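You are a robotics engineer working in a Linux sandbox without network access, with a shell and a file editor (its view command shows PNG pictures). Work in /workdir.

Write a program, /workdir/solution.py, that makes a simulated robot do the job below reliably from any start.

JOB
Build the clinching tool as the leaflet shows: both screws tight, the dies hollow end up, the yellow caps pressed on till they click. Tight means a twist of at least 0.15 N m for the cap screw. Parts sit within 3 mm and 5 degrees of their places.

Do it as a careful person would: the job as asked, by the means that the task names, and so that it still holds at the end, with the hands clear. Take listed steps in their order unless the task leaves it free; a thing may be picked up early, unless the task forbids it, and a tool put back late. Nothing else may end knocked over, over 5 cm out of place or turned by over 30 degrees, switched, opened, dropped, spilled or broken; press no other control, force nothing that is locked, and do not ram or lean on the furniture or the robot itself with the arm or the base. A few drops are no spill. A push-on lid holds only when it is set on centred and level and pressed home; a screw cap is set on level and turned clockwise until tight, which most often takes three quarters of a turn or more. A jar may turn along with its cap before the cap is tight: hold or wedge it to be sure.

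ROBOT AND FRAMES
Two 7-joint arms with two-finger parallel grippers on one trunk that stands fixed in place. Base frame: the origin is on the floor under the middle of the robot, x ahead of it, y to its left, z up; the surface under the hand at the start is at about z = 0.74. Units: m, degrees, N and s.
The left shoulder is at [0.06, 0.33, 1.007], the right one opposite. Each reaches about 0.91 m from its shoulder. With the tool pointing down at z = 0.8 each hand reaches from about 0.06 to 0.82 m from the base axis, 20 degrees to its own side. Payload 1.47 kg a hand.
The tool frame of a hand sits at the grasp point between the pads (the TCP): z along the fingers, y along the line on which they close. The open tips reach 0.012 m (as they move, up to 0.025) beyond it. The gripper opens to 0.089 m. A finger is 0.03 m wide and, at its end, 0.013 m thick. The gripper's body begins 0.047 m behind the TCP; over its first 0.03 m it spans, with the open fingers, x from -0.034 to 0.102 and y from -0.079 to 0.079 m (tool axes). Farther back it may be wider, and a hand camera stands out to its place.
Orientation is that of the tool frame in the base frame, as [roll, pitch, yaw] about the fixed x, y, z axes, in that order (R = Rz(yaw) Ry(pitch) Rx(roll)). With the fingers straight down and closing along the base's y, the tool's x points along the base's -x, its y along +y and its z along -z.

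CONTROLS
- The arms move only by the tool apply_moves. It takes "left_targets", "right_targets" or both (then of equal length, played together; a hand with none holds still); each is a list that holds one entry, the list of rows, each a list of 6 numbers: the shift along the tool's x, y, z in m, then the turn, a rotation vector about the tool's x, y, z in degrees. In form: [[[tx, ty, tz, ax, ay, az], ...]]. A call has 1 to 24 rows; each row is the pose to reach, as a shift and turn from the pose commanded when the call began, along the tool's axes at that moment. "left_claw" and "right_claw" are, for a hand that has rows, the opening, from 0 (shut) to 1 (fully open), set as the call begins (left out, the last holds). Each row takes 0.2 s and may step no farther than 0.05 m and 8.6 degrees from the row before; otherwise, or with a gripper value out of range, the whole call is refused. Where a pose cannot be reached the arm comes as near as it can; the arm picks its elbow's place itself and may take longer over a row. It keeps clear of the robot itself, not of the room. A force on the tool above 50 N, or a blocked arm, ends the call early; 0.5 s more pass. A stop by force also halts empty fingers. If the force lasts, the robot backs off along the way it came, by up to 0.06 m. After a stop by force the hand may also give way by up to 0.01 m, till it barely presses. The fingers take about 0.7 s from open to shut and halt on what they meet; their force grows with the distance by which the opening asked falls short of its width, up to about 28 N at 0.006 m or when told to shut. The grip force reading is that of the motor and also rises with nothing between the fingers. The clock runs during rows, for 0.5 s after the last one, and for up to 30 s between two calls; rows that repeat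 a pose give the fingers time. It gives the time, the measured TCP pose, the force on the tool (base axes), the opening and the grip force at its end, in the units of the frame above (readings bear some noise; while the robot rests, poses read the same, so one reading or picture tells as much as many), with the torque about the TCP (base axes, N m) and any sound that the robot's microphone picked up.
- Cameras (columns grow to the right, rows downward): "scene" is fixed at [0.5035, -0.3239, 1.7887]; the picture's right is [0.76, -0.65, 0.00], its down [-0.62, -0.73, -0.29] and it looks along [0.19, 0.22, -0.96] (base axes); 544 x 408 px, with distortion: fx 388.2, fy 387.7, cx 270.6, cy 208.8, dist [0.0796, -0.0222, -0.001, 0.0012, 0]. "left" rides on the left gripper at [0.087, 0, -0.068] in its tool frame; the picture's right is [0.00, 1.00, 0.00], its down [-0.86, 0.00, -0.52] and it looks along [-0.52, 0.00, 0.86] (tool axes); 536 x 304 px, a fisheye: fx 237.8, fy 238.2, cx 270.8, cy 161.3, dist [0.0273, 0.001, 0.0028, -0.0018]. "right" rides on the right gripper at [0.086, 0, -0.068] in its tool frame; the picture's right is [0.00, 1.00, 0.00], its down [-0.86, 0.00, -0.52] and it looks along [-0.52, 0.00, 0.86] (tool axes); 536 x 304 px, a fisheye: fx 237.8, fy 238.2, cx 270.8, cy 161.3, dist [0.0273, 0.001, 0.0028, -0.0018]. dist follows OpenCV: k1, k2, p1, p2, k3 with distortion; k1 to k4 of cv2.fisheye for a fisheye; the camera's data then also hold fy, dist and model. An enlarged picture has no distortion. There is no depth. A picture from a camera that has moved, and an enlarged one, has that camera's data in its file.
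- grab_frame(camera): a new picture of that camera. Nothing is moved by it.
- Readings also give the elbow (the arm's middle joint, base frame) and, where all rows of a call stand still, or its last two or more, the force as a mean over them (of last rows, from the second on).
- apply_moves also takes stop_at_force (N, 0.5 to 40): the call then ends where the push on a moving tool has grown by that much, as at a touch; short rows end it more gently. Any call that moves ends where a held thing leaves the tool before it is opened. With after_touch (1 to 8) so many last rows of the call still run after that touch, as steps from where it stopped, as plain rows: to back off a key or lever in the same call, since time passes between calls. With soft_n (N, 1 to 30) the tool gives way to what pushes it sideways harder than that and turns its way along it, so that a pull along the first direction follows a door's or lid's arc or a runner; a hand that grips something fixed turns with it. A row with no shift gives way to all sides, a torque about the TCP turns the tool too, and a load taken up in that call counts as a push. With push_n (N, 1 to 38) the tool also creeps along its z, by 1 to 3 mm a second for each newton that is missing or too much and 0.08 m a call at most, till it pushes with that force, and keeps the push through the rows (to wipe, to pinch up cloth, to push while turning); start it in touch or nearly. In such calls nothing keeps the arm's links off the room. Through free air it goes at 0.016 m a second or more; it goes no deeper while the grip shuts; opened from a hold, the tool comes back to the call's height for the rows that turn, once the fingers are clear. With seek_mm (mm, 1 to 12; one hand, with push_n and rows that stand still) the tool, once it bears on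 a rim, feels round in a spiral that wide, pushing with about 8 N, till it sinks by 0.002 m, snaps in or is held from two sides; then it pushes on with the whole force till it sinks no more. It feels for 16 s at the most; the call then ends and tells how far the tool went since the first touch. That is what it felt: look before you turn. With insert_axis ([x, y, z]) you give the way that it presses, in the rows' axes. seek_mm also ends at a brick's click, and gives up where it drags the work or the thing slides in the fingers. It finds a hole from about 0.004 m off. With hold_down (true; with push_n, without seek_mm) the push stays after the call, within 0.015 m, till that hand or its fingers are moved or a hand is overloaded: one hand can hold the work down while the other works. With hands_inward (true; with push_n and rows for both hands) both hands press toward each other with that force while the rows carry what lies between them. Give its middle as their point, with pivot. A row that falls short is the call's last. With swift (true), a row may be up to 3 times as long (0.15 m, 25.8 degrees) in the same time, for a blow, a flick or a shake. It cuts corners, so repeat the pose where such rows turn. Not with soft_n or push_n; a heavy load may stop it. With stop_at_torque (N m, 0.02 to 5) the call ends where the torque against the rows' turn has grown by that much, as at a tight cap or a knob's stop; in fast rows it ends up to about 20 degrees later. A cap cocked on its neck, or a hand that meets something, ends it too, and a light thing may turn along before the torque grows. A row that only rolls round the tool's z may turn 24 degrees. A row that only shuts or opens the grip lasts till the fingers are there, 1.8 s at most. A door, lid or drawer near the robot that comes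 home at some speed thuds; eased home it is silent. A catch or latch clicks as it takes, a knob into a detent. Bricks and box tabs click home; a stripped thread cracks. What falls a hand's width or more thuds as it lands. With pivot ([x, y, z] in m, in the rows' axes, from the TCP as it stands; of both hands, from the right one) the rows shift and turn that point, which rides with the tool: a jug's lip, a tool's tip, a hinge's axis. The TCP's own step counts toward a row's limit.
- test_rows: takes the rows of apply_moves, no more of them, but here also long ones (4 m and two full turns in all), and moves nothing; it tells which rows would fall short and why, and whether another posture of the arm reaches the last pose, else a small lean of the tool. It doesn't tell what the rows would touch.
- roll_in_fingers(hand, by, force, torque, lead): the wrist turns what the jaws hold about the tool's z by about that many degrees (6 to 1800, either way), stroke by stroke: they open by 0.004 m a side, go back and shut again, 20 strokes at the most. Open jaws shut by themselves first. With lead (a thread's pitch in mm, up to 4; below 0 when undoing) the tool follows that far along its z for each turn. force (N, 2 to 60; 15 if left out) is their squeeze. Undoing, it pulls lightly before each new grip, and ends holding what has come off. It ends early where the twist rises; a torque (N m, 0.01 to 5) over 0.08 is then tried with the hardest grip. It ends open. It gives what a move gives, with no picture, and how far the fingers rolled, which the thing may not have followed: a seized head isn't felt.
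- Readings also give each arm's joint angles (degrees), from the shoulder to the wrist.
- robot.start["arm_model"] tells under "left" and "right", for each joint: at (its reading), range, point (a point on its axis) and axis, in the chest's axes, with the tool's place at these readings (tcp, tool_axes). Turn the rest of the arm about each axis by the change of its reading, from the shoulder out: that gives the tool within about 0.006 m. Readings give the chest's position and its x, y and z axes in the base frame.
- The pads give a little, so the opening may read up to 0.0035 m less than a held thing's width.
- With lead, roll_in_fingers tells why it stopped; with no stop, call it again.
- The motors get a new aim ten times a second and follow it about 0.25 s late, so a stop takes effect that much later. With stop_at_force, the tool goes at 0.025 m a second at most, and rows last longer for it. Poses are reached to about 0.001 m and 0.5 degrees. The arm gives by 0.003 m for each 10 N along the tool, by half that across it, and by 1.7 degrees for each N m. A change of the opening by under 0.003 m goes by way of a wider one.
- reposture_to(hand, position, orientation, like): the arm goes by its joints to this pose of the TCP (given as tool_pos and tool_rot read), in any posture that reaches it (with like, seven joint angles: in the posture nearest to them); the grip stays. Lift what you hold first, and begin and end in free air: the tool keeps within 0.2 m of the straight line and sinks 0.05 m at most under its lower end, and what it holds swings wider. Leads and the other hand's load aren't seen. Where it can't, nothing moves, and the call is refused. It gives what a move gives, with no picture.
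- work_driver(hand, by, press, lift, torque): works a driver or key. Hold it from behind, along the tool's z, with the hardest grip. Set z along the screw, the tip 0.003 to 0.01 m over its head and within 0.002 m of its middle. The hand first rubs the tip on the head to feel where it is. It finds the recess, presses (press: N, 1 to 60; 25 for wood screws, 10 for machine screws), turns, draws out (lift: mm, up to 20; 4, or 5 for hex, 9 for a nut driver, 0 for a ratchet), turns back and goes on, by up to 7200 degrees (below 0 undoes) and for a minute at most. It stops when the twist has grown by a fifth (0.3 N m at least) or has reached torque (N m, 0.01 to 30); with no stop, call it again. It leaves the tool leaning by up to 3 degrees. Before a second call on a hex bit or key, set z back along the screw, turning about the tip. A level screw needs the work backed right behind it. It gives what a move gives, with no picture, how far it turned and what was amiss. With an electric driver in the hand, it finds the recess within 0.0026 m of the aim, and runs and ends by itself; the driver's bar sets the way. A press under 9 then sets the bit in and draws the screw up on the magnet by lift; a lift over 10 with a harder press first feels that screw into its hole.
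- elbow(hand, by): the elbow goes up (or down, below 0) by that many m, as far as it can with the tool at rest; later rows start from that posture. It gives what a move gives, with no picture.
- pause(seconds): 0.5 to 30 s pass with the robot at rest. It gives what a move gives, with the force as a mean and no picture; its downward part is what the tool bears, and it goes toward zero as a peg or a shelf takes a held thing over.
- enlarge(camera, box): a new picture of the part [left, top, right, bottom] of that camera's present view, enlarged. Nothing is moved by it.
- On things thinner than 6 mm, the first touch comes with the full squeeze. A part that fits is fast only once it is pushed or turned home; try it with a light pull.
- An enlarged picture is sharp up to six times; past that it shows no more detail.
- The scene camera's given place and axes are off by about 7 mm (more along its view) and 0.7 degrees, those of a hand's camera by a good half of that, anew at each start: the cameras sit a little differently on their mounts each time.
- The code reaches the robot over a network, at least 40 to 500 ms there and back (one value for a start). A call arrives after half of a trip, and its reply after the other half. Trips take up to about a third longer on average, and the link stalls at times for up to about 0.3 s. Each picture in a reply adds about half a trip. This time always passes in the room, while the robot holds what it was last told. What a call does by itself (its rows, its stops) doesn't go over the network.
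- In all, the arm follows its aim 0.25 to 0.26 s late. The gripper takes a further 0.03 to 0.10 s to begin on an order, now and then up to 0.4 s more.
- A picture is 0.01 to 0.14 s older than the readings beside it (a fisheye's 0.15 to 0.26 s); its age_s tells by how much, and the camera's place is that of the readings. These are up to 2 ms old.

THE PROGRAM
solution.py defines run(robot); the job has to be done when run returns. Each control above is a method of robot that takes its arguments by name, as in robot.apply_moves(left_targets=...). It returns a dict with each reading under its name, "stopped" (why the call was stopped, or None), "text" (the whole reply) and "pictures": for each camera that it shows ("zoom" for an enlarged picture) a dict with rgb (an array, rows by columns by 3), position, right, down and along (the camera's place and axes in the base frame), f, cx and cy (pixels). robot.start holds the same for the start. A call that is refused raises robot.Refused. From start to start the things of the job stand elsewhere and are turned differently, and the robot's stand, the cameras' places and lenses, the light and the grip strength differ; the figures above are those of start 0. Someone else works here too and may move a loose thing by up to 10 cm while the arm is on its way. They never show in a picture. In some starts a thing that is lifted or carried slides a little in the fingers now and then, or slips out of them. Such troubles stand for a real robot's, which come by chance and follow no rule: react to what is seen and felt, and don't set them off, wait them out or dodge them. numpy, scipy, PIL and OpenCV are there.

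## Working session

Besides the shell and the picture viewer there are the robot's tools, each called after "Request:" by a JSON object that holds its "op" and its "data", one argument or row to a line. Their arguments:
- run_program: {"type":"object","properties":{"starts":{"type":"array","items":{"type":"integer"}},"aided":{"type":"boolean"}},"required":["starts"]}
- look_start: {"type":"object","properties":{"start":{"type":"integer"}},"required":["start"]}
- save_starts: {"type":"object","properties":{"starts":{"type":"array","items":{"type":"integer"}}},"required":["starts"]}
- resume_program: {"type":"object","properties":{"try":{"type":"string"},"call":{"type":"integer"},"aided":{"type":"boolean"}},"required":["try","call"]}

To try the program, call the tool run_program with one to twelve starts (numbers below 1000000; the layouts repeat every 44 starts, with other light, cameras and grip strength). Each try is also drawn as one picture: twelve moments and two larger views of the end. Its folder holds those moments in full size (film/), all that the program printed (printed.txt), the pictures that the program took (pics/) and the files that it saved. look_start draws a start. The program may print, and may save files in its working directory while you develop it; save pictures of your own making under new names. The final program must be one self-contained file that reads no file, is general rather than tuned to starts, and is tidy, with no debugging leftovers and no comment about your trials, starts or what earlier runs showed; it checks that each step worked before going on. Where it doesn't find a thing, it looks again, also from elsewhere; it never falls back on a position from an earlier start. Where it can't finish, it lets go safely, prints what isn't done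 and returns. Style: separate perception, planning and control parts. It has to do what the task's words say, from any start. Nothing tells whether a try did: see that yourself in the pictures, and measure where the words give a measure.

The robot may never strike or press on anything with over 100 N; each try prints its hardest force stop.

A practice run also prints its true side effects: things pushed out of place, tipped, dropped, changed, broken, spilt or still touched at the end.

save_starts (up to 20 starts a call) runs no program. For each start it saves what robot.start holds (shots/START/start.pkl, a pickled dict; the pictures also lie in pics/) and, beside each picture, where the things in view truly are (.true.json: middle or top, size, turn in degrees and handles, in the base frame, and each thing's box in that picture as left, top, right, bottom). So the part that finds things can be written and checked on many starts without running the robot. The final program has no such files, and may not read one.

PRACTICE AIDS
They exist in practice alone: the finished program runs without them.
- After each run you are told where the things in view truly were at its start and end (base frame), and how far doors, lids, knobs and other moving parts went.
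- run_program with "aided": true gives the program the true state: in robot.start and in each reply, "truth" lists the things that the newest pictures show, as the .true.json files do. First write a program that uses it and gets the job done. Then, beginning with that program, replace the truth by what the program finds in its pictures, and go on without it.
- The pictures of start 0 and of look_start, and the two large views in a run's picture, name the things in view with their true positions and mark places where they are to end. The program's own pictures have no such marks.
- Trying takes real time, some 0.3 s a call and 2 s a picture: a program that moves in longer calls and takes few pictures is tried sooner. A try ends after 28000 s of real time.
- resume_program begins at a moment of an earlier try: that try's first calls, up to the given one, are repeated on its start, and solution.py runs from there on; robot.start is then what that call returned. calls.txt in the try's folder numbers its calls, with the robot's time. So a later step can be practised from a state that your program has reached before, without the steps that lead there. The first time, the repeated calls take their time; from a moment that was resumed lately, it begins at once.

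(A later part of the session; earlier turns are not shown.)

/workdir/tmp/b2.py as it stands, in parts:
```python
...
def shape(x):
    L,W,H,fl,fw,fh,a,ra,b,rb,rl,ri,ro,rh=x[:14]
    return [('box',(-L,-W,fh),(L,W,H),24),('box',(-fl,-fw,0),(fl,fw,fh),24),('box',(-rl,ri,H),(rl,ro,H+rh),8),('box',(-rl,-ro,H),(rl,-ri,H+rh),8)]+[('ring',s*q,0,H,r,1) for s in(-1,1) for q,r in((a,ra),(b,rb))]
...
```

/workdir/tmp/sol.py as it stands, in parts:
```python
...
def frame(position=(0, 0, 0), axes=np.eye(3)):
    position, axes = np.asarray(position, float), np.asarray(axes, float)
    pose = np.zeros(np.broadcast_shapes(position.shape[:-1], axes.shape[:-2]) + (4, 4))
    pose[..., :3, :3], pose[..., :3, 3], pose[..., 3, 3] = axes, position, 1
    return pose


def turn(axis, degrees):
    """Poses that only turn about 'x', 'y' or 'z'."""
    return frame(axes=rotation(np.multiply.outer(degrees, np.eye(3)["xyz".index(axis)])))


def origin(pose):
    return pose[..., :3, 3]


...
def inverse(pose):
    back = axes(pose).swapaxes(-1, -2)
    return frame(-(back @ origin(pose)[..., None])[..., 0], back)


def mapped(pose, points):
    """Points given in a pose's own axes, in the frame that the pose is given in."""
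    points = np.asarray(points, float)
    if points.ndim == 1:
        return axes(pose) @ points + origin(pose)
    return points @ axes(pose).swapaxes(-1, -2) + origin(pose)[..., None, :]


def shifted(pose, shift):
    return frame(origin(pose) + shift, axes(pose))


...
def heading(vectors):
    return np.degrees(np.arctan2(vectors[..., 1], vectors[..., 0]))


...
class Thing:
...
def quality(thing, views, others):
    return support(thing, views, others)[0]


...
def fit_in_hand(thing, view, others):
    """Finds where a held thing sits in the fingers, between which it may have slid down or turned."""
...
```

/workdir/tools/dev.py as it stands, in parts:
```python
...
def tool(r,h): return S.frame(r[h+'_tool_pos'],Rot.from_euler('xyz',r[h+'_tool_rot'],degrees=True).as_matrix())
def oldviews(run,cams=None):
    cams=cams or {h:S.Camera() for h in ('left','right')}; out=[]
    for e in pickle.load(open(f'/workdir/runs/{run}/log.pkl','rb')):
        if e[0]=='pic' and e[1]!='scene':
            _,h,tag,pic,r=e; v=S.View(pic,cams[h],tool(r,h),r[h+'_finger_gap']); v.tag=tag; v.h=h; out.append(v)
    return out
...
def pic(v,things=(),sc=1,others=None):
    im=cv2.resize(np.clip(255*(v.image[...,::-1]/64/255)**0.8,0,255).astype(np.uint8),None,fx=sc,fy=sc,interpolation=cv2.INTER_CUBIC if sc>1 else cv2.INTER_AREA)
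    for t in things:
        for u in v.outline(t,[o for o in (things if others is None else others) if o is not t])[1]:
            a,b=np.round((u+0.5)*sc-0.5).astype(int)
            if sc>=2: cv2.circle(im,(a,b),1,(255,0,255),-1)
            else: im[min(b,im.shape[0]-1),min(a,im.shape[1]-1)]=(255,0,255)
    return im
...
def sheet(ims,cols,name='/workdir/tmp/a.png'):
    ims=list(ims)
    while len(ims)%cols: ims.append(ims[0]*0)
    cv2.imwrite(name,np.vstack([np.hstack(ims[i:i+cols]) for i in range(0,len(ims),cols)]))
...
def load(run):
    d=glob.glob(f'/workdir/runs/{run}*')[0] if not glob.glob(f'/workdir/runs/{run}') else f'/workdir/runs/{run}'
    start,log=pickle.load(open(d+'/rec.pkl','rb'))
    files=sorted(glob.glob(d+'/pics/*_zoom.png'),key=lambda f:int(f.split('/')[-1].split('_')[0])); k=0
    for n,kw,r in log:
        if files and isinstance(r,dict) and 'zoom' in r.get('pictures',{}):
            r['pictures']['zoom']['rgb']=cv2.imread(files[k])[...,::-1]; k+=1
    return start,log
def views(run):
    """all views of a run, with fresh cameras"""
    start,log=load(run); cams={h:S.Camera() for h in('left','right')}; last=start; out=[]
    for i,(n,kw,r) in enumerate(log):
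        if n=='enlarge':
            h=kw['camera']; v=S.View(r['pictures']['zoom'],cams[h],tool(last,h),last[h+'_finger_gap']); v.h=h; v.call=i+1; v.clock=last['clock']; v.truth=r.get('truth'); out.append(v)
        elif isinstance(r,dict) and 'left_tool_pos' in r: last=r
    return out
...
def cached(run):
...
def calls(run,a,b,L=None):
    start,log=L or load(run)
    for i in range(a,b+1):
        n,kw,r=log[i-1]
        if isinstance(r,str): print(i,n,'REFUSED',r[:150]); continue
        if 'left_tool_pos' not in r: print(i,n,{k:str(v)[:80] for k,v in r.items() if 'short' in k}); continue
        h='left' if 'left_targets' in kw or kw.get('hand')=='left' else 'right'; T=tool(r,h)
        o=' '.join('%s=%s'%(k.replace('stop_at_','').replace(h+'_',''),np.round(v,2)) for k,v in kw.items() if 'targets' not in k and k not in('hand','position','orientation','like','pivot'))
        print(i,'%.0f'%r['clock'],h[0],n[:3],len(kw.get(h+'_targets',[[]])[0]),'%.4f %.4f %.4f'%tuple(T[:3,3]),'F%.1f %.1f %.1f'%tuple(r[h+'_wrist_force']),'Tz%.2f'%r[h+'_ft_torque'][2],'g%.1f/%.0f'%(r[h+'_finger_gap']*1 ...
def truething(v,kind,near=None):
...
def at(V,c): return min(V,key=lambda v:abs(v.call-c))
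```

```bash
cd /workdir; cat tools/trace.py | head -80; for d in runs/03[0-6]_*/ runs/02*_*/; do [ -f $d/trace.txt ] && awk -v n=$(basename $d) '/plan_key/{p=$0; sub(/.*plan_key hex key/,"",p); w=1} w&&/fit_in_hand/{s=$0; sub(/.*fit_in_hand/,"",s); print n, p, s; w=0}' $d/trace.txt; done | cut -c1-140 | tail -70
```

```text
# ---- development tracer ----
_TR=open('trace.txt','w')
def _t(*a):
    print('%4d %5.0f'%(len(REC.log),REC.clock),*a,file=_TR,flush=True)
def _d(a,b,basis=np.eye(3)):
    return 'd(%.1f %.1f %.1f)mm (%.1f %.1f %.1f)deg'%(*((origin(b)-origin(a))@basis*1000),*(rotation_vector(axes(b)@axes(a).T)@basis))
def _wrap(owner,name,post,pre=lambda *a,**k:None):
    f=getattr(owner,name) if not isinstance(owner,dict) else owner[name]
    def g(*a,**k):
        p=pre(*a,**k); t0=_time.process_time()
        r=f(*a,**k); m=post(r,p,*a,**k)
        if m: _t(name,m,'[%.1fs]'%(_time.process_time()-t0) if _time.process_time()-t0>3 else '')
        return r
    if isinstance(owner,dict): owner[name]=g
    else: setattr(owner,name,g)
def _desc(m,R):
    if not np.isfinite(m.cost): return 'INF'
    pl=m.goal@m.grasp.tools
    return '%s c%.1f %s w%.0f b%.0f lean%.0f/%.0f spin%.0f/%.0f'%('LR'[m.arm],m.cost,'seat' if m.seated else 'stage%s T%.0f'%(origin(m.goal)[:2].round(2),tilt(m.goal)),m.grasp.widths*1000,m.grasp.bearings*1000,angle(z_axis(m.pick),-UP),angle(z_axis(pl),-UP),R[m.arm].wrist(m.pick)[1],R[m.arm].wrist(pl)[1])
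_G=globals()
for _n in('plan_move','plan_key'): _wrap(_G,_n,lambda r,p,R,b,t,*a:t.kind.name+' '+_desc(r,R))
_wrap(Bench,'discover',lambda r,p,s,k,v,*h:k.name+(' none' if r is None else ' %s T%.0f q%.2f'%(r.centre.round(4),tilt(r.pose),quality(r,v,s.others(r)))) if r is None or r.doubtful or len(v)<15 else None)
_wrap(Bench,'track',lambda r,p,s,t,v:'%s %s q%.2f %s'%(t.kind.name,r,quality(t,v,s.others(t)),_d(p,t.pose)),lambda s,t,v:t.pose)
_wrap(_G,'fit_in_hand',lambda r,p,t,v,o:'q%.2f %s'%(r,_d(p,t.pose,axes(v.tool))),lambda t,v,o:t.pose)
_wrap(Bench,'find_on_seat',lambda r,p,s,k,seat,v,*i:k.name+(' none' if r is None else ' q%.2f %s'%(quality(r,v,s.others(*i)),_d(seat,r.pose))))
_wrap(Hands,'lower',lambda r,p,s,a,h,st:'short %.1f calls %d F%s %s'%(r*1000,len(REC.log)-p,a.force,a.sounds),lambda *a:len(REC.log))
_wrap(Arm,'feel',lambda r,p,a,*f:_d(p,a.tool),lambda a,*f:a.tool)
_wrap(Arm,'can_follow',lambda r,p,a,*x:None if r else 'NO')
_wrap(Screwing,'run_down',lambda r,p,s,t,z:'calls %d'%(len(REC.log)-p),lambda *a:len(REC.log))
_wrap(Screwing,'stroke',lambda r,p,s,a,t:'%s calls %d peak %.2f'%(r>0.33,len(REC.log)-p,max(q[a.side+'_ft_torque'][2] for n,k,q in REC.log[p:] if n=='apply_moves')),lambda *a:len(REC.log))
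_wrap(Job,'recover',lambda r,p,s,t:'done',lambda s,t:_t('TROUBLE',t,'' if isinstance(t,Trouble) else _tb.format_exc()))
_wrap(Eyes,'take_stock',lambda r,p,s:'%d things'%len(s.bench.things))
_wrap(_G,'plan_drag',lambda r,p,R,b,t:t.kind.name+' '+_desc(r,R)+('' if r.goal is None else ' '+_d(t.pose,r.goal)))
_wrap(_G,'find_obstacle',lambda r,p,R,b,t,*a:r.kind.name+(' itself' if r is t else ''))
_wrap(Hands,'aim_by_touch',lambda r,p,s,a,g,h:_d(inverse(p),inverse(a.grip),axes(inverse(a.load.pose))),lambda s,a,g,h:a.grip)
_wrap(Arm,'back_out',lambda r,p,a,h:_d(p,a.tool),lambda a,h:a.tool)
_wrap(Bench,'unexplained',lambda r,p,s,v,*a:'%d views '%len(v)+' '.join('(%.2f,%.2f)'%tuple(q[:2]) for q in r))
032_start149  R c-1.7 seat w18 b30 lean2/2 spin-79/-79 [3.8s]  q0.65 d(0.5 0.5 -0.4)mm (-0.2 0.3 -0.0)deg 
032_start155  R c-1.7 seat w18 b30 lean2/2 spin-80/-80 [3.4s]  q0.67 d(-1.5 -0.6 -0.5)mm (0.3 -0.7 -0.1)deg 
036_start145  R c-1.6 seat w18 b30 lean1/1 spin-88/-88 [3.1s]  q0.63 d(-1.1 0.4 15.2)mm (-0.1 -0.5 0.0)deg 
036_start35  R c2.4 seat w18 b30 lean9/9 spin-92/-92   q0.68 d(-0.4 -0.5 -0.0)mm (0.2 -0.2 0.2)deg 
036_start38  R c-1.7 seat w18 b30 lean1/1 spin-89/-89 [3.5s]  q0.62 d(-0.6 0.5 -0.1)mm (-0.1 -0.3 0.0)deg 
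036_start44  R c3.1 seat w18 b30 lean9/9 spin-74/-74   q0.76 d(-2.0 -0.5 -1.6)mm (0.2 -0.9 0.1)deg 
036_start44  R c3.1 seat w18 b30 lean10/10 spin-75/-75   q0.68 d(-10.1 0.0 -3.6)mm (-0.1 -5.2 0.1)deg 
036_start44  R c2.9 seat w18 b30 lean12/12 spin-76/-76   q0.74 d(-0.7 0.6 0.1)mm (-0.4 -0.3 0.1)deg 
036_start46  R c2.5 seat w18 b30 lean9/9 spin-92/-92   q0.68 d(1.3 0.3 1.4)mm (0.0 0.6 -0.1)deg 
036_start46  R c2.9 seat w18 b30 lean9/9 spin-92/-92   q0.69 d(1.8 0.1 1.0)mm (-0.0 0.9 0.1)deg 
036_start46  R c2.9 seat w18 b30 lean9/9 spin-92/-92   q0.67 d(1.1 0.6 2.6)mm (-0.2 0.8 0.0)deg 
036_start57  R c-1.6 seat w18 b30 lean2/2 spin-88/-88 [3.3s]  q0.76 d(0.1 0.1 0.4)mm (-0.0 -0.0 0.1)deg 
036_start62  R c-1.7 seat w18 b30 lean2/2 spin-80/-80 [3.1s]  q0.72 d(0.7 -0.2 0.5)mm (0.1 0.3 0.0)deg 
036_start9  R c-1.7 seat w18 b30 lean1/1 spin-81/-81 [3.0s]  q0.57 d(0.6 0.2 3.5)mm (0.0 0.4 -0.0)deg 
020_start10  R c-1.7 seat w18 b30 lean0/0 spin83/83 [6.4s]  q0.55 d(1.2 0.6 -0.2)mm (-0.2 0.6 0.0)deg 
020_start15  R c-1.7 seat w18 b30 lean2/2 spin75/75 [6.7s]  q0.67 d(-2.7 0.2 -0.5)mm (0.1 0.1 -0.1)deg 
020_start6  R c-1.7 seat w18 b30 lean2/2 spin75/75 [6.4s]  q0.53 d(-2.5 -0.1 -0.5)mm (0.1 -1.3 -0.1)deg 
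020_start7  R c-1.7 seat w18 b30 lean0/0 spin83/83 [5.5s]  q0.67 d(2.4 0.5 0.1)mm (-0.2 1.1 0.1)deg 
021_start0  R c1.0 seat w18 b23 lean8/8 spin-76/-76 [3.1s]  q0.77 d(4.8 -0.1 -1.5)mm (0.1 2.3 -0.2)deg 
021_start0  R c0.8 seat w18 b26 lean10/10 spin-77/-77   q0.59 d(3.5 -0.1 -0.2)mm (-0.0 1.6 -0.1)deg 
021_start1  R c-1.7 seat w18 b30 lean2/2 spin84/84 [6.7s]  q0.69 d(-0.8 0.6 -0.5)mm (-0.2 -0.4 0.1)deg 
021_start12  R c-1.6 seat w18 b30 lean1/1 spin83/83 [7.7s]  q0.65 d(-1.6 0.4 -2.3)mm (-0.1 -0.7 0.0)deg 
021_start13  R c-1.6 seat w18 b30 lean1/1 spin-88/-88 [5.0s]  q0.65 d(-0.0 0.2 -3.0)mm (-0.0 0.0 0.2)deg 
021_start2  R c0.7 seat w18 b26 lean9/9 spin-95/-95 [6.1s]  q0.64 d(4.5 0.5 -1.4)mm (0.1 0.6 0.2)deg 
021_start7  R c-1.7 seat w18 b30 lean2/2 spin84/84 [8.0s]  q0.66 d(-1.2 0.5 -0.5)mm (-0.2 -0.6 0.2)deg 
021_start9  R c-1.7 seat w18 b30 lean1/1 spin-81/-81 [7.8s]  q0.67 d(-0.9 0.3 -0.6)mm (-0.0 -0.4 -0.0)deg 
022_start3  R c-1.7 seat w18 b30 lean1/1 spin-89/-89 [6.1s]  q0.47 d(0.0 1.0 -1.1)mm (-0.2 -1.2 -0.3)deg 
022_start5  R c-1.7 seat w18 b30 lean0/0 spin-81/-81 [5.0s]  q0.61 d(1.0 0.4 -1.7)mm (-0.1 0.5 0.1)deg 
022_start8  R c-1.7 seat w18 b30 lean2/2 spin-88/-88 [3.8s]  q0.55 d(-3.2 0.2 0.2)mm (0.1 1.3 0.1)deg 
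023_start11  R c-1.7 seat w18 b30 lean2/2 spin-81/-81 [6.5s]  q0.84 d(0.1 0.1 -1.5)mm (0.0 1.5 0.0)deg 
023_start16  R c-1.7 seat w18 b30 lean1/1 spin-83/-83 [6.7s]  q0.80 d(-0.5 0.2 2.6)mm (-0.1 -1.3 0.2)deg 
023_start16  R c-1.7 seat w18 b30 lean1/1 spin-85/-85 [4.0s]  q0.77 d(-0.9 -0.1 2.6)mm (-0.0 -0.4 0.1)deg 
023_start16  R c-1.8 seat w18 b30 lean3/3 spin-56/-56 [4.3s]  q0.42 d(-0.2 0.0 -1.6)mm (-0.1 0.6 0.3)deg 
023_start16  R c-1.8 seat w18 b30 lean2/2 spin59/59 [3.9s]  q0.84 d(0.1 -0.1 1.1)mm (0.1 0.4 0.1)deg 
024_start17  R c-1.7 seat w18 b30 lean1/1 spin-80/-80 [5.4s]  q0.79 d(-0.1 0.6 2.0)mm (0.0 -0.5 0.1)deg 
024_start17  R c-1.7 seat w18 b30 lean0/0 spin-82/-82 [7.5s]  q0.79 d(0.1 0.1 0.8)mm (-9.2 -0.3 -8.0)deg 
024_start17  R c-1.7 seat w18 b30 lean2/2 spin-85/-85 [7.4s]  q0.69 d(0.2 0.2 3.3)mm (-0.0 1.3 -0.0)deg 
024_start18  R c-1.7 seat w18 b30 lean1/1 spin-80/-80 [5.4s]  q0.75 d(0.1 -0.1 2.7)mm (0.1 1.4 0.1)deg 
024_start18  R c-1.7 seat w18 b30 lean0/0 spin-81/-81 [7.6s]  q0.81 d(0.1 0.1 1.5)mm (0.1 0.3 -0.0)deg 
024_start18  R c-1.7 seat w18 b30 lean2/2 spin-83/-83 [7.7s]  q0.61 d(0.0 0.1 -0.1)mm (0.1 0.4 -0.0)deg 
024_start19  R c-1.7 seat w18 b30 lean2/2 spin-83/-83 [6.9s]  q0.81 d(-1.3 0.0 -0.3)mm (0.0 -0.5 -0.2)deg 
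024_start19  R c-1.7 seat w18 b30 lean0/0 spin-84/-84 [6.9s]  q0.65 d(0.1 -0.5 -0.1)mm (0.4 0.0 0.3)deg 
024_start19  R c-1.7 seat w18 b30 lean1/1 spin-84/-84 [6.9s]  q0.73 d(1.6 0.6 3.1)mm (-0.2 -0.5 -0.1)deg 
024_start5  R c-1.7 seat w18 b30 lean2/2 spin-79/-79 [7.8s]  q0.79 d(-0.8 0.3 1.1)mm (-0.0 -0.8 -0.1)deg 
024_start5  R c-1.7 seat w18 b30 lean2/2 spin-83/-83 [8.3s]  q0.70 d(-0.8 0.1 -0.5)mm (0.3 -1.5 0.0)deg 
024_start5  R c-1.7 seat w18 b30 lean1/1 spin-82/-82 [7.5s]  q0.61 d(-0.7 0.4 0.2)mm (-0.1 -0.5 -0.1)deg 
025_start0  R c3.2 seat w18 b30 lean9/9 spin-74/-74   q0.64 d(-1.2 -0.1 0.0)mm (0.0 -0.6 0.2)deg 
025_start1  R c-1.7 seat w18 b30 lean2/2 spin84/84 [8.2s]  q0.73 d(-0.4 -0.3 0.3)mm (0.1 -0.2 0.0)deg 
025_start11  R c-1.7 seat w18 b30 lean1/1 spin-81/-81 [8.1s]  q0.65 d(-2.3 -0.7 3.6)mm (0.3 -1.1 -0.1)deg 
025_start14  R c-1.7 seat w18 b30 lean1/1 spin-81/-81 [9.2s]  q0.67 d(-0.9 -0.5 0.1)mm (0.3 -0.4 -0.1)deg 
025_start16  R c-1.7 seat w18 b30 lean1/1 spin-83/-83 [8.2s]  q0.65 d(0.0 0.0 -0.0)mm (0.2 0.0 0.1)deg 
025_start17  R c-1.7 seat w18 b30 lean2/2 spin-79/-79 [8.8s]  q0.65 d(0.2 0.6 0.4)mm (-0.1 0.1 0.1)deg 
025_start19  R c-1.7 seat w18 b30 lean1/1 spin-83/-83 [7.7s]  q0.67 d(-1.2 -0.0 -0.1)mm (0.2 -0.5 0.1)deg 
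025_start9  R c-1.7 seat w18 b30 lean1/1 spin-81/-81 [8.2s]  q0.70 d(-0.5 -0.2 -0.3)mm (0.2 -0.2 0.1)deg 
028_start20  R c-1.7 seat w18 b30 lean2/2 spin75/75 [5.7s]  q0.70 d(-1.6 -0.5 0.0)mm (0.3 -0.8 0.1)deg 
028_start21  R c-1.8 seat w18 b30 lean0/0 spin-73/-73 [6.4s]  q0.61 d(-0.5 0.4 3.4)mm (-0.1 -0.2 0.1)deg 
028_start22  R c-1.7 seat w18 b30 lean2/2 spin-80/-80 [4.7s]  q0.66 d(-0.3 0.9 0.1)mm (-0.3 -0.2 0.0)deg 
028_start23  R c-1.7 seat w18 b30 lean1/1 spin-80/-80 [4.6s]  q0.68 d(-1.0 1.0 -0.1)mm (-0.4 -0.4 -0.0)deg 
028_start24  R c-1.7 seat w18 b30 lean3/3 spin-88/-88 [4.8s]  q0.74 d(-0.9 1.2 -0.4)mm (-0.5 -0.4 0.0)deg 
028_start25  R c-1.7 seat w18 b30 lean2/2 spin-81/-81 [5.2s]  q0.70 d(0.6 1.2 0.4)mm (-0.4 0.2 0.1)deg 
028_start26  R c-1.7 seat w18 b30 lean1/1 spin-81/-81 [6.2s]  q0.73 d(-0.6 0.0 0.1)mm (-0.0 -0.3 0.1)deg 
028_start27  R c-1.7 seat w18 b30 lean2/2 spin75/75 [5.9s]  q0.48 d(-10.9 0.1 0.1)mm (0.0 -5.3 0.3)deg 
029_start47  R c-1.7 seat w18 b30 lean1/1 spin-89/-89 [4.7s]  q0.66 d(0.2 1.0 0.5)mm (-0.2 0.0 -0.1)deg 
029_start48  R c2.1 seat w18 b30 lean8/8 spin-98/-98 [4.5s]  q0.69 d(-1.6 0.5 0.1)mm (-0.2 -0.8 0.1)deg 
029_start49  R c-1.7 seat w18 b30 lean2/2 spin-80/-80 [5.0s]  q0.72 d(-1.7 1.0 -0.2)mm (-0.5 -0.7 0.1)deg 
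029_start51  R c-1.7 seat w18 b30 lean1/1 spin83/83 [5.1s]  q0.65 d(1.5 -0.4 -0.3)mm (0.2 0.8 0.1)deg 
029_start52  R c-1.7 seat w18 b30 lean1/1 spin-89/-89 [5.2s]  q0.62 d(0.7 0.8 -0.1)mm (-0.4 0.4 0.1)deg 
029_start56  R c-1.6 seat w18 b30 lean2/2 spin83/83 [5.2s]  q0.54 d(-1.9 0.2 12.7)mm (-0.0 -0.8 0.1)deg 
029_start57  R c-1.6 seat w18 b30 lean2/2 spin-88/-88   q0.67 d(-0.6 1.0 0.0)mm (-0.3 -0.3 -0.1)deg 
029_start71  R c-1.7 seat w18 b30 lean2/2 spin75/75 [4.5s]  q0.65 d(-1.5 0.3 0.0)mm (-0.1 -0.7 0.1)deg 
```

```bash
cd /workdir; sed -n 95,280p src/a_geometry.py
```

```text
    """Rotation vectors of the shortest turns that take direction a to direction b."""
    return unit(np.cross(a, b)) * angle(a, b)[..., None]


def heading(vectors):
    return np.degrees(np.arctan2(vectors[..., 1], vectors[..., 0]))


def ticks(length, spacing, least=1):
    """Evenly spread fractions of a length, about a spacing apart."""
    count = max(least, round(length / spacing))
    return (np.arange(count) + 0.5) / count


def circle(radius, spacing):
    """Unit vectors round the z axis."""
    phase = 2 * np.pi * ticks(2 * np.pi * radius, spacing, 14)
    return np.stack([np.cos(phase), np.sin(phase), 0 * phase], 1)


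def combinations(*choices):
    """Every way to take one value from each choice, as one array per choice."""
    return [grid.ravel() for grid in np.meshgrid(*choices)]


def batches(indices, size):
    """Indices in parts of a limited size, which bounds the memory that work on them takes."""
    return np.array_split(indices, len(indices) // max(size, 1) + 1)


def rows_of(*columns):
    """Samples as one array of (sample, quantity, xyz)."""
    return np.stack(np.broadcast_arrays(*columns), 1)


class Box:
    """A solid between two corners, optionally moved as a whole."""

    def __init__(self, low, high, pose=frame(), rounding=0.0):
        self.half, self.rounding = np.abs(np.subtract(high, low)) / 2, rounding
        self.pose = pose @ frame(np.add(low, high) / 2)
        self.back = inverse(self.pose)
        signs = np.array([[x, y, z] for x in (-1, 1) for y in (-1, 1) for z in (-1, 1)])
        self.hull = mapped(self.pose, signs * self.half)

    def _placed(self, samples):
        samples = np.concatenate(samples) @ axes(self.pose).T
        samples[:, 0] += origin(self.pose)
        return samples

    def creases(self, spacing):
        """Samples of the edges: place, direction and the normals of the two faces."""
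        samples = []
        for i in range(3):
            along, first, second = np.roll(np.eye(3), -i, 0)
            run = np.outer(2 * ticks(2 * self.half[i], spacing) - 1, along)
            samples += [rows_of((run + a + b) * self.half, along, a, b)
                        for a in (first, -first) for b in (second, -second)]
        return self._placed(samples)

    def skin(self, spacing):
        """Samples of the faces: place and normal."""
        samples = []
        for i in range(3):
            normal, first, second = np.roll(np.eye(3), -i, 0)
            u, v = np.meshgrid(*(2 * ticks(2 * self.half @ side, spacing) - 1 for side in (first, second)))
            sheet = np.outer(u, first) + np.outer(v, second)
            samples += [rows_of((sheet + n) * self.half, n) for n in (normal, -normal)]
        return self._placed(samples)

    def depth(self, points):
        return np.min(self.half - abs(mapped(self.back, points)), -1)

    def crossing(self, points, eye, shrink):
        """Where the lines from the points to the eye enter and leave the solid."""
        points = mapped(self.back, points)
        rays = mapped(self.back, eye) - points + 1e-12
        ends = (np.array([[[-1]], [[1]]]) * (self.half - shrink) - points) / rays
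        return ends.min(0).max(1), ends.max(0).min(1)


class Cylinder:
    """A solid round a line that is parallel to z."""

    rounding = 0.0

    def __init__(self, radius, bottom, top, x=0.0, bevel=0.00015):
        self.radius, self.bottom, self.top, self.bevel = radius, bottom, top, bevel
        self.foot = np.array([x, 0.0, 0.0])
        self.hull = np.concatenate([self._ring(z, circle(radius, 0.006)) for z in (bottom, top)])

    def _ring(self, z, outward):
        return self.foot + z * UP + self.radius * outward

    def _heights(self, spacing):
        return self.bottom + (self.top - self.bottom) * ticks(self.top - self.bottom, spacing)

    def creases(self, spacing):
        out = circle(self.radius, spacing)
        return np.concatenate([rows_of(self._ring(z, out) - self.bevel * (out + face), np.cross(UP, out), out, face)
                               for z, face in ((self.bottom, -UP), (self.top, UP))])

    def flanks(self, spacing):
        """Points of the axis, each with a signed radius: the side on which its outline lies."""
        return [[*(self.foot + z * UP), side * self.radius] for z in self._heights(spacing) for side in (-1, 1)]

    def skin(self, spacing):
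        out = circle(self.radius, spacing)
        wall = [rows_of(self._ring(z, out), out) for z in self._heights(spacing)]
        ends = [rows_of(self._ring(z, 0.8 * out), face) for z, face in ((self.bottom, -UP), (self.top, UP))]
        return np.concatenate(wall + ends)

    def depth(self, points):
        aside = np.linalg.norm((points - self.foot)[:, :2], axis=1)
        return np.minimum.reduce([self.radius - aside, points[:, 2] - self.bottom, self.top - points[:, 2]])

    def crossing(self, points, eye, shrink):
        rays = eye - points + 1e-12
        flat, off = rays[:, :2], (points - self.foot)[:, :2]
        a, b = np.sum(flat * flat, 1), np.sum(flat * off, 1)
        root = np.sqrt(np.maximum(b * b - a * (np.sum(off * off, 1) - (self.radius - shrink) ** 2), 0))
        ends = (np.array([[self.bottom + shrink], [self.top - shrink]]) - points[:, 2]) / rays[:, 2]
        return np.maximum((-b - root) / a, ends.min(0)), np.minimum((-b + root) / a, ends.max(0))


class Shape:
    """Solids, and the rims of holes in them: (radius, x, z, +1 if it opens upward or -1)."""

    def __init__(self, solids, rims=()):
        self.solids, self.rims = solids, rims
        self.hull = np.concatenate([solid.hull for solid in solids])
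        self.centre = (self.hull.min(0) + self.hull.max(0)) / 2
        self.radius = np.linalg.norm(self.hull - self.centre, axis=1).max()
        self.spacing = spacing = max(self.radius / 20, 0.0015)
        creases = [solid.creases(spacing) for solid in solids]
        rounding = np.repeat([solid.rounding for solid in solids], [len(samples) for samples in creases])
        for radius, x, z, facing in rims:
            out = circle(radius, spacing)
            creases.append(rows_of([x, 0, z] + radius * out, np.cross(UP, out), facing * UP, facing * UP))
        self.creases = np.concatenate(creases)
        self.rounding = np.pad(rounding, (0, len(self.creases) - len(rounding)))
        flanks = [row for solid in solids if isinstance(solid, Cylinder) for row in solid.flanks(spacing)]
        self.flanks = np.reshape(flanks, (-1, 4))
        self._coarse = max(self.radius / 18, 0.003)

    @cached_property
    def skin(self):
        return np.concatenate([solid.skin(self._coarse) for solid in self.solids])

    @cached_property
    def cloud(self):
        """Points all over the surface, for keeping clear of it."""
        return np.concatenate([self.skin[:, 0]] + [s.creases(self._coarse)[:, 0] for s in self.solids])

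    def outline(self, eyes, every=1):
        """The edges as seen from each eye: places, directions and whether they face it."""
        creases, rounding, flanks = self.creases[::every], self.rounding[::every, None], self.flanks[::every]
        places = creases[:, 0] - rounding * (creases[:, 2] + creases[:, 3])
        first, second = (eyes @ creases[:, k].T > np.sum(creases[:, k] * places, 1) for k in (2, 3))
        places, facing = np.broadcast_to(places, (len(eyes), *places.shape)), first | second
        if rounding.any():      # a rounded edge shows only where the line of sight grazes it
            out = unit(np.cross(creases[:, 1], eyes[:, None] - places))
            places = places + rounding * out * np.sign(np.sum(out * (creases[:, 2] + creases[:, 3]), -1, keepdims=True))
            facing &= ~(first & second & (rounding[:, 0] > 0))
        toward = (eyes[:, None] - flanks[:, :3]) * [1, 1, 0]
        reach = np.linalg.norm(toward, axis=-1, keepdims=True) + 1e-9
        sine = np.minimum(np.abs(flanks[:, 3:]) / reach, 1)
        aside = toward[..., [1, 0, 2]] * [-1, 1, 0] * np.sqrt(1 - sine ** 2) * np.sign(flanks[:, 3:])
        sides = flanks[:, :3] + (toward * sine + aside) * np.abs(flanks[:, 3:]) / reach
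        directions = np.concatenate([creases[:, 1], np.tile(UP, (len(flanks), 1))])
        return np.concatenate([places, sides], 1), directions, np.concatenate([facing, sine[..., 0] < 0.7], 1)

    def encloses(self, points, depth):
        within = np.max([solid.depth(points) for solid in self.solids], 0) > depth
        for radius, x, _, _ in self.rims:
            within &= np.hypot(points[:, 0] - x, points[:, 1]) > radius + 3 * depth
        return within

    def hides(self, points, eye):
        hidden = np.zeros(len(points), bool)
        for solid in self.solids:
            enter, leave = solid.crossing(points, eye, 0.0002 + 0.35 * solid.rounding)
            hidden |= (leave > np.maximum(enter, 0) + 1e-9) & (enter < 1)
        return hidden
```

```bash
cd /workdir; cat > tmp/q.py <<'E'
exec(open('/workdir/tools/dev.py').read())
V,b,base=cached('036_start44')
st,log=load('036_start44')
key0=S.frame((0.6895,-0.5324,0.7425))
ims=[]
for pickcall,cs in ((343,(347,)),(408,(412,426))):
    T=tool(log[pickcall-1][2],'right')
    yaw=S.heading(T[:3,0])
    P=key0@S.turn('z',yaw)
    y=S.mapped(S.inverse(T),S.origin(P))[1]
    G=S.shifted(S.inverse(T)@P,[0,-y,0]); print(G[:3,3],y)
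    for c in cs:
        v=at(V,c); t=S.Thing(S.KEY,v.tool@G); print(c,v.size,v.focal,S.quality(t,[v],[]))
        ims.append(cv2.resize(pic(v,[t],2),(800,800))[:, 200:600] if v.size[0]==v.size[1] else pic(v,[t],2))
        t2=S.Thing(S.KEY,t.pose); q=S.fit_in_hand(t2,v,[]); print(q,(S.inverse(v.tool)@t2.pose)[:3,3])
        ims.append(cv2.resize(pic(v,[t2],2),(800,800))[:, 200:600] if v.size[0]==v.size[1] else pic(v,[t2],2))
print([i.shape for i in ims])
ims=[cv2.resize(i,(int(i.shape[1]*900/i.shape[0]),900)) for i in ims]
ims=[i[:,i.shape[1]//2-130:i.shape[1]//2+130] for i in ims]
sheet(ims,6)
E
python tmp/q.py
```

```text
[-0.0387  0.      0.1329] -0.0005205972062370945
347 [536 536] 575.5 0.31979167461395264
0.7166803288459778 [-0.0493 -0.      0.13  ]
[-0.0373  0.      0.1294] 0.0017727629490278396
412 [536 536] 571.9 0.24879807233810425
0.6434007072448731 [-0.0392  0.0008  0.1278]
426 [536 536] 585.7 0.24639423191547394
0.6075893044471741 [-0.0347 -0.0004  0.1283]
[(800, 400, 3), (800, 400, 3), (800, 400, 3), (800, 400, 3), (800, 400, 3), (800, 400, 3)]
```

View /workdir/tmp/a.png

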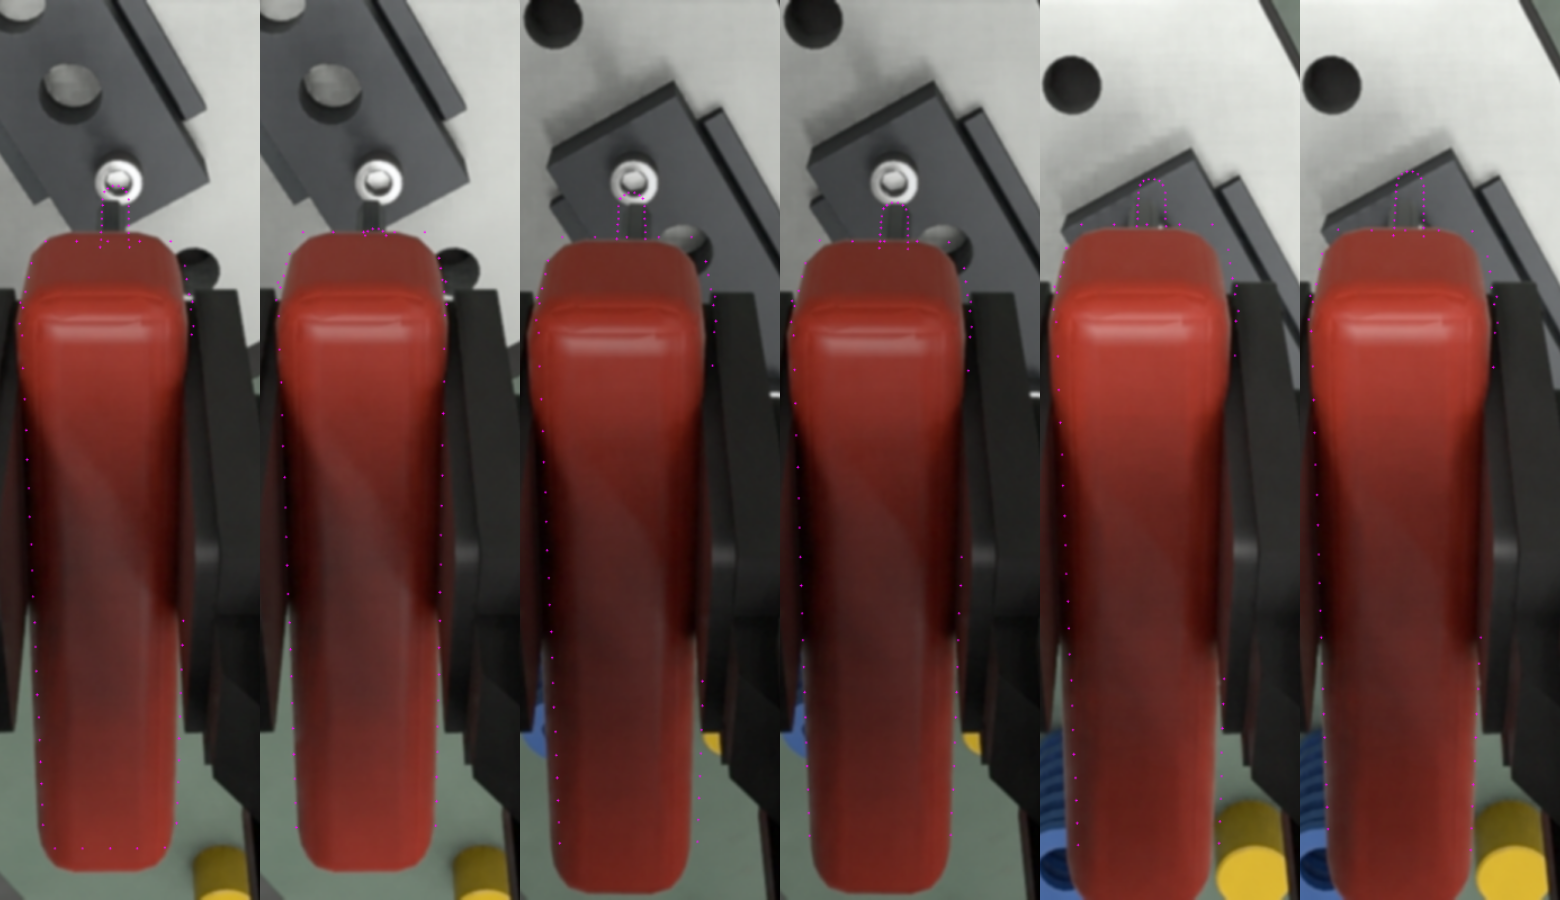

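```bash
cd /workdir; nproc; ls tmp/cal_*.pkl | wc -l; ls runs/*/rec.pkl | sed 's/runs.//;s/.rec.pkl//' | tr '\n' ' '; cat tools/tail.py | head -50; cat tools/verify.py | head -40
```

```text
2
37
016_start0 016_start1 016_start13 016_start7 017_start6 017_start7 018_start7 019_start7 020_start10 020_start15 020_start6 020_start7 021_start0 021_start1 021_start12 021_start13 021_start14 021_start2 021_start7 021_start9 022_start3 022_start4 022_start5 022_start8 023_start11 023_start16 023_start18 023_start3 024_start17 024_start18 024_start19 024_start5 025_start0 025_start1 025_start11 025_start14 025_start16 025_start17 025_start19 025_start9 026_start46 026_start50 026_start55 026_start62 028_start20 028_start21 028_start22 028_start23 028_start24 028_start25 028_start26 028_start27 029_start47 029_start48 029_start49 029_start51 029_start52 029_start56 029_start57 029_start71 030_start44 030_start45 030_start53 030_start58 030_start60 030_start61 030_start63 030_start66 031_start103 031_start106 031_start108 031_start109 031_start90 031_start94 031_start98 031_start99 032_start132 032_start134 032_start135 032_start139 032_start141 032_start145 032_start149 032_start155 035_start22 035_start38 035_start57 035_start9 036_start145 036_start35 036_start38 036_start44 036_start46 036_start57 036_start62 036_start9 

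# ---- development tail ----
import pickle as _pickle, traceback as _tb, time as _time
class _Rec:
    def __init__(s, robot):
        s._r=robot; s.start=robot.start; s.Refused=robot.Refused; s.log=[]; s.clock=0
    def __getattr__(s,name):
        f=getattr(s._r,name)
        def call(**kw):
            try: r=f(**kw)
            except s.Refused as e:
                s.log.append((name,kw,str(e))); raise
            q={k:v for k,v in r.items() if k!='pictures'}
            s.clock=r.get('clock',s.clock)
            if r.get('pictures'): q['pictures']={c:{k:v for k,v in p.items() if k!='rgb'} for c,p in r['pictures'].items()}
            s.log.append((name,kw,q))
            return r
        return call
_run=run
def run(robot):
    global REC
    REC=_Rec(robot)
    try: (_dev if '_dev' in globals() else _run)(REC)
    except Exception: _tb.print_exc(file=__import__('sys').stdout)
    finally: _pickle.dump((robot.start,REC.log),open('rec.pkl','wb'))
"""verify.py RUNPREFIX : for each try, close-ups of the block before the plate goes on, and of the end; torques and clicks."""
exec(open('/workdir/tools/dev.py').read())
import re
rows=[]
for d in sorted(sum([glob.glob('/workdir/runs/%s*'%a) for a in sys.argv[1:]],[])):
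    run=d.split('/')[-1]
    start,log=pickle.load(open(d+'/rec.pkl','rb'))
    files=sorted(glob.glob(d+'/pics/*_zoom.png'),key=lambda f:int(f.split('/')[-1].split('_')[0]))
    enl=[i+1 for i,(n,k,r) in enumerate(log) if n=='enlarge']
    tr=open(d+'/trace.txt').read().splitlines()
    dies=[int(l.split()[0]) for l in tr if re.search(r'find_on_seat die q',l)]
    def im(call,tag):
        k=max(i for i,c in enumerate(enl) if c<=call); a=cv2.imread(files[k]); h,w=a.shape[:2]; s=240/min(h,w)
        a=cv2.resize(a,None,fx=s,fy=s,interpolation=cv2.INTER_AREA); h,w=a.shape[:2]
        a=a[(h-240)//2:(h-240)//2+240,(w-240)//2:(w-240)//2+240].copy()
        a=np.uint8(255*(a/255.)**0.75); cv2.putText(a,tag,(3,14),0,0.5,(0,255,255),1); return a
    rows.append([im(dies[-1],run[4:]),im(enl[-2],'end')])
    print(run,'peaks',[l.split('peak')[1].split()[0] for l in tr if 'stroke True' in l],'snaps',sum('snap' in str(r.get('heard','')) for n,k,r in log if isinstance(r,dict)),'heard',sorted({str(r.get('heard')) for n,k,r in log if isinstance(r,dict) and r.get('heard')}),'maxF %.0f'%max(np.linalg.norm(r[h+'_wrist_force']) for n,k,r in log if isinstance(r,dict) and 'left_wrist_force' in r for h in('left','right')))
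sheet(sum(rows,[]),4 if len(rows)<=8 else 6)
```

```bash
cd /workdir; cat > tools/keydata.py <<'E'
exec(open('/workdir/tools/dev.py').read())
import re
def one(run):
    f=f'/workdir/tmp/key_{run}.pkl'
    if os.path.exists(f): return
    start,log=load(run); tr=open(f'/workdir/runs/{run}/trace.txt').read().splitlines()
    if not any('plan_key' in l for l in tr): return
    V,b,base=cached(run); out=[]
    for v in V:
        r=[q for n,k,q in log[:v.call] if isinstance(q,dict) and 'left_tool_pos' in q]
        if not r: continue
        r=r[-1]; gap=r[v.h+'_finger_gap']
        if 0.016<gap<0.0195 and r[v.h+'_grasp_force']>10 and (v.labels==S.RED).mean()>0.03:
            out.append(dict(call=v.call,h=v.h,pic=log[v.call-1][2]['pictures']['zoom'],tool=v.tool,gap=gap,mount=v.camera.mount,balance=v.camera.balance))
    lite=[(n,k,{a:c for a,c in q.items() if a not in('pictures','text','truth')} if isinstance(q,dict) else q) for n,k,q in log]
    pickle.dump((out,base.pose,[(t.kind.name,t.pose) for t in b.things],lite),open(f,'wb'))
    print(run,len(out),flush=True)
runs=sorted(d.split('/')[-2] for d in glob.glob('/workdir/runs/0[23]*/rec.pkl') if d.split('/')[-2][:3] in('036','032','031','030','029','028','025'))[::-1]
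for run in runs[int(sys.argv[1])::2]:
    try: one(run)
    except Exception as e: print(run,'ERR',repr(e))
E
export OMP_NUM_THREADS=1 OPENBLAS_NUM_THREADS=1; (timeout 570 python tools/keydata.py 0 > tmp/k0.log 2>&1 &) ; timeout 560 python tools/keydata.py 1 > tmp/k1.log 2>&1; cat tmp/k0.log tmp/k1.log | tr '\n' ';'
```

```text
036_start9 4;036_start57 3;036_start44 35;036_start35 5;032_start155 3;032_start145 8;032_start139 3;032_start134 5;031_start99 3;031_start94 4;031_start109 3;031_start106 3;030_start66 4;030_start61 3;030_start58 20;030_start45 4;029_start71 7;029_start56 5;029_start51 10;029_start48 15;028_start27 15;028_start25 4;028_start23 5;028_start21 5;025_start9 3;025_start17 3;025_start14 3;025_start1 3;036_start62 8;036_start46 27;036_start38 3;036_start145 3;032_start149 3;032_start141 7;032_start135 4;032_start132 8;031_start98 3;031_start90 8;031_start108 3;031_start103 6;030_start63 3;030_start60 3;030_start53 8;030_start44 16;029_start57 4;029_start52 3;029_start49 5;029_start47 3;028_start26 4;028_start24 3;028_start22 4;028_start20 3;025_start19 4;025_start16 4;025_start11 5;025_start0 4;
```

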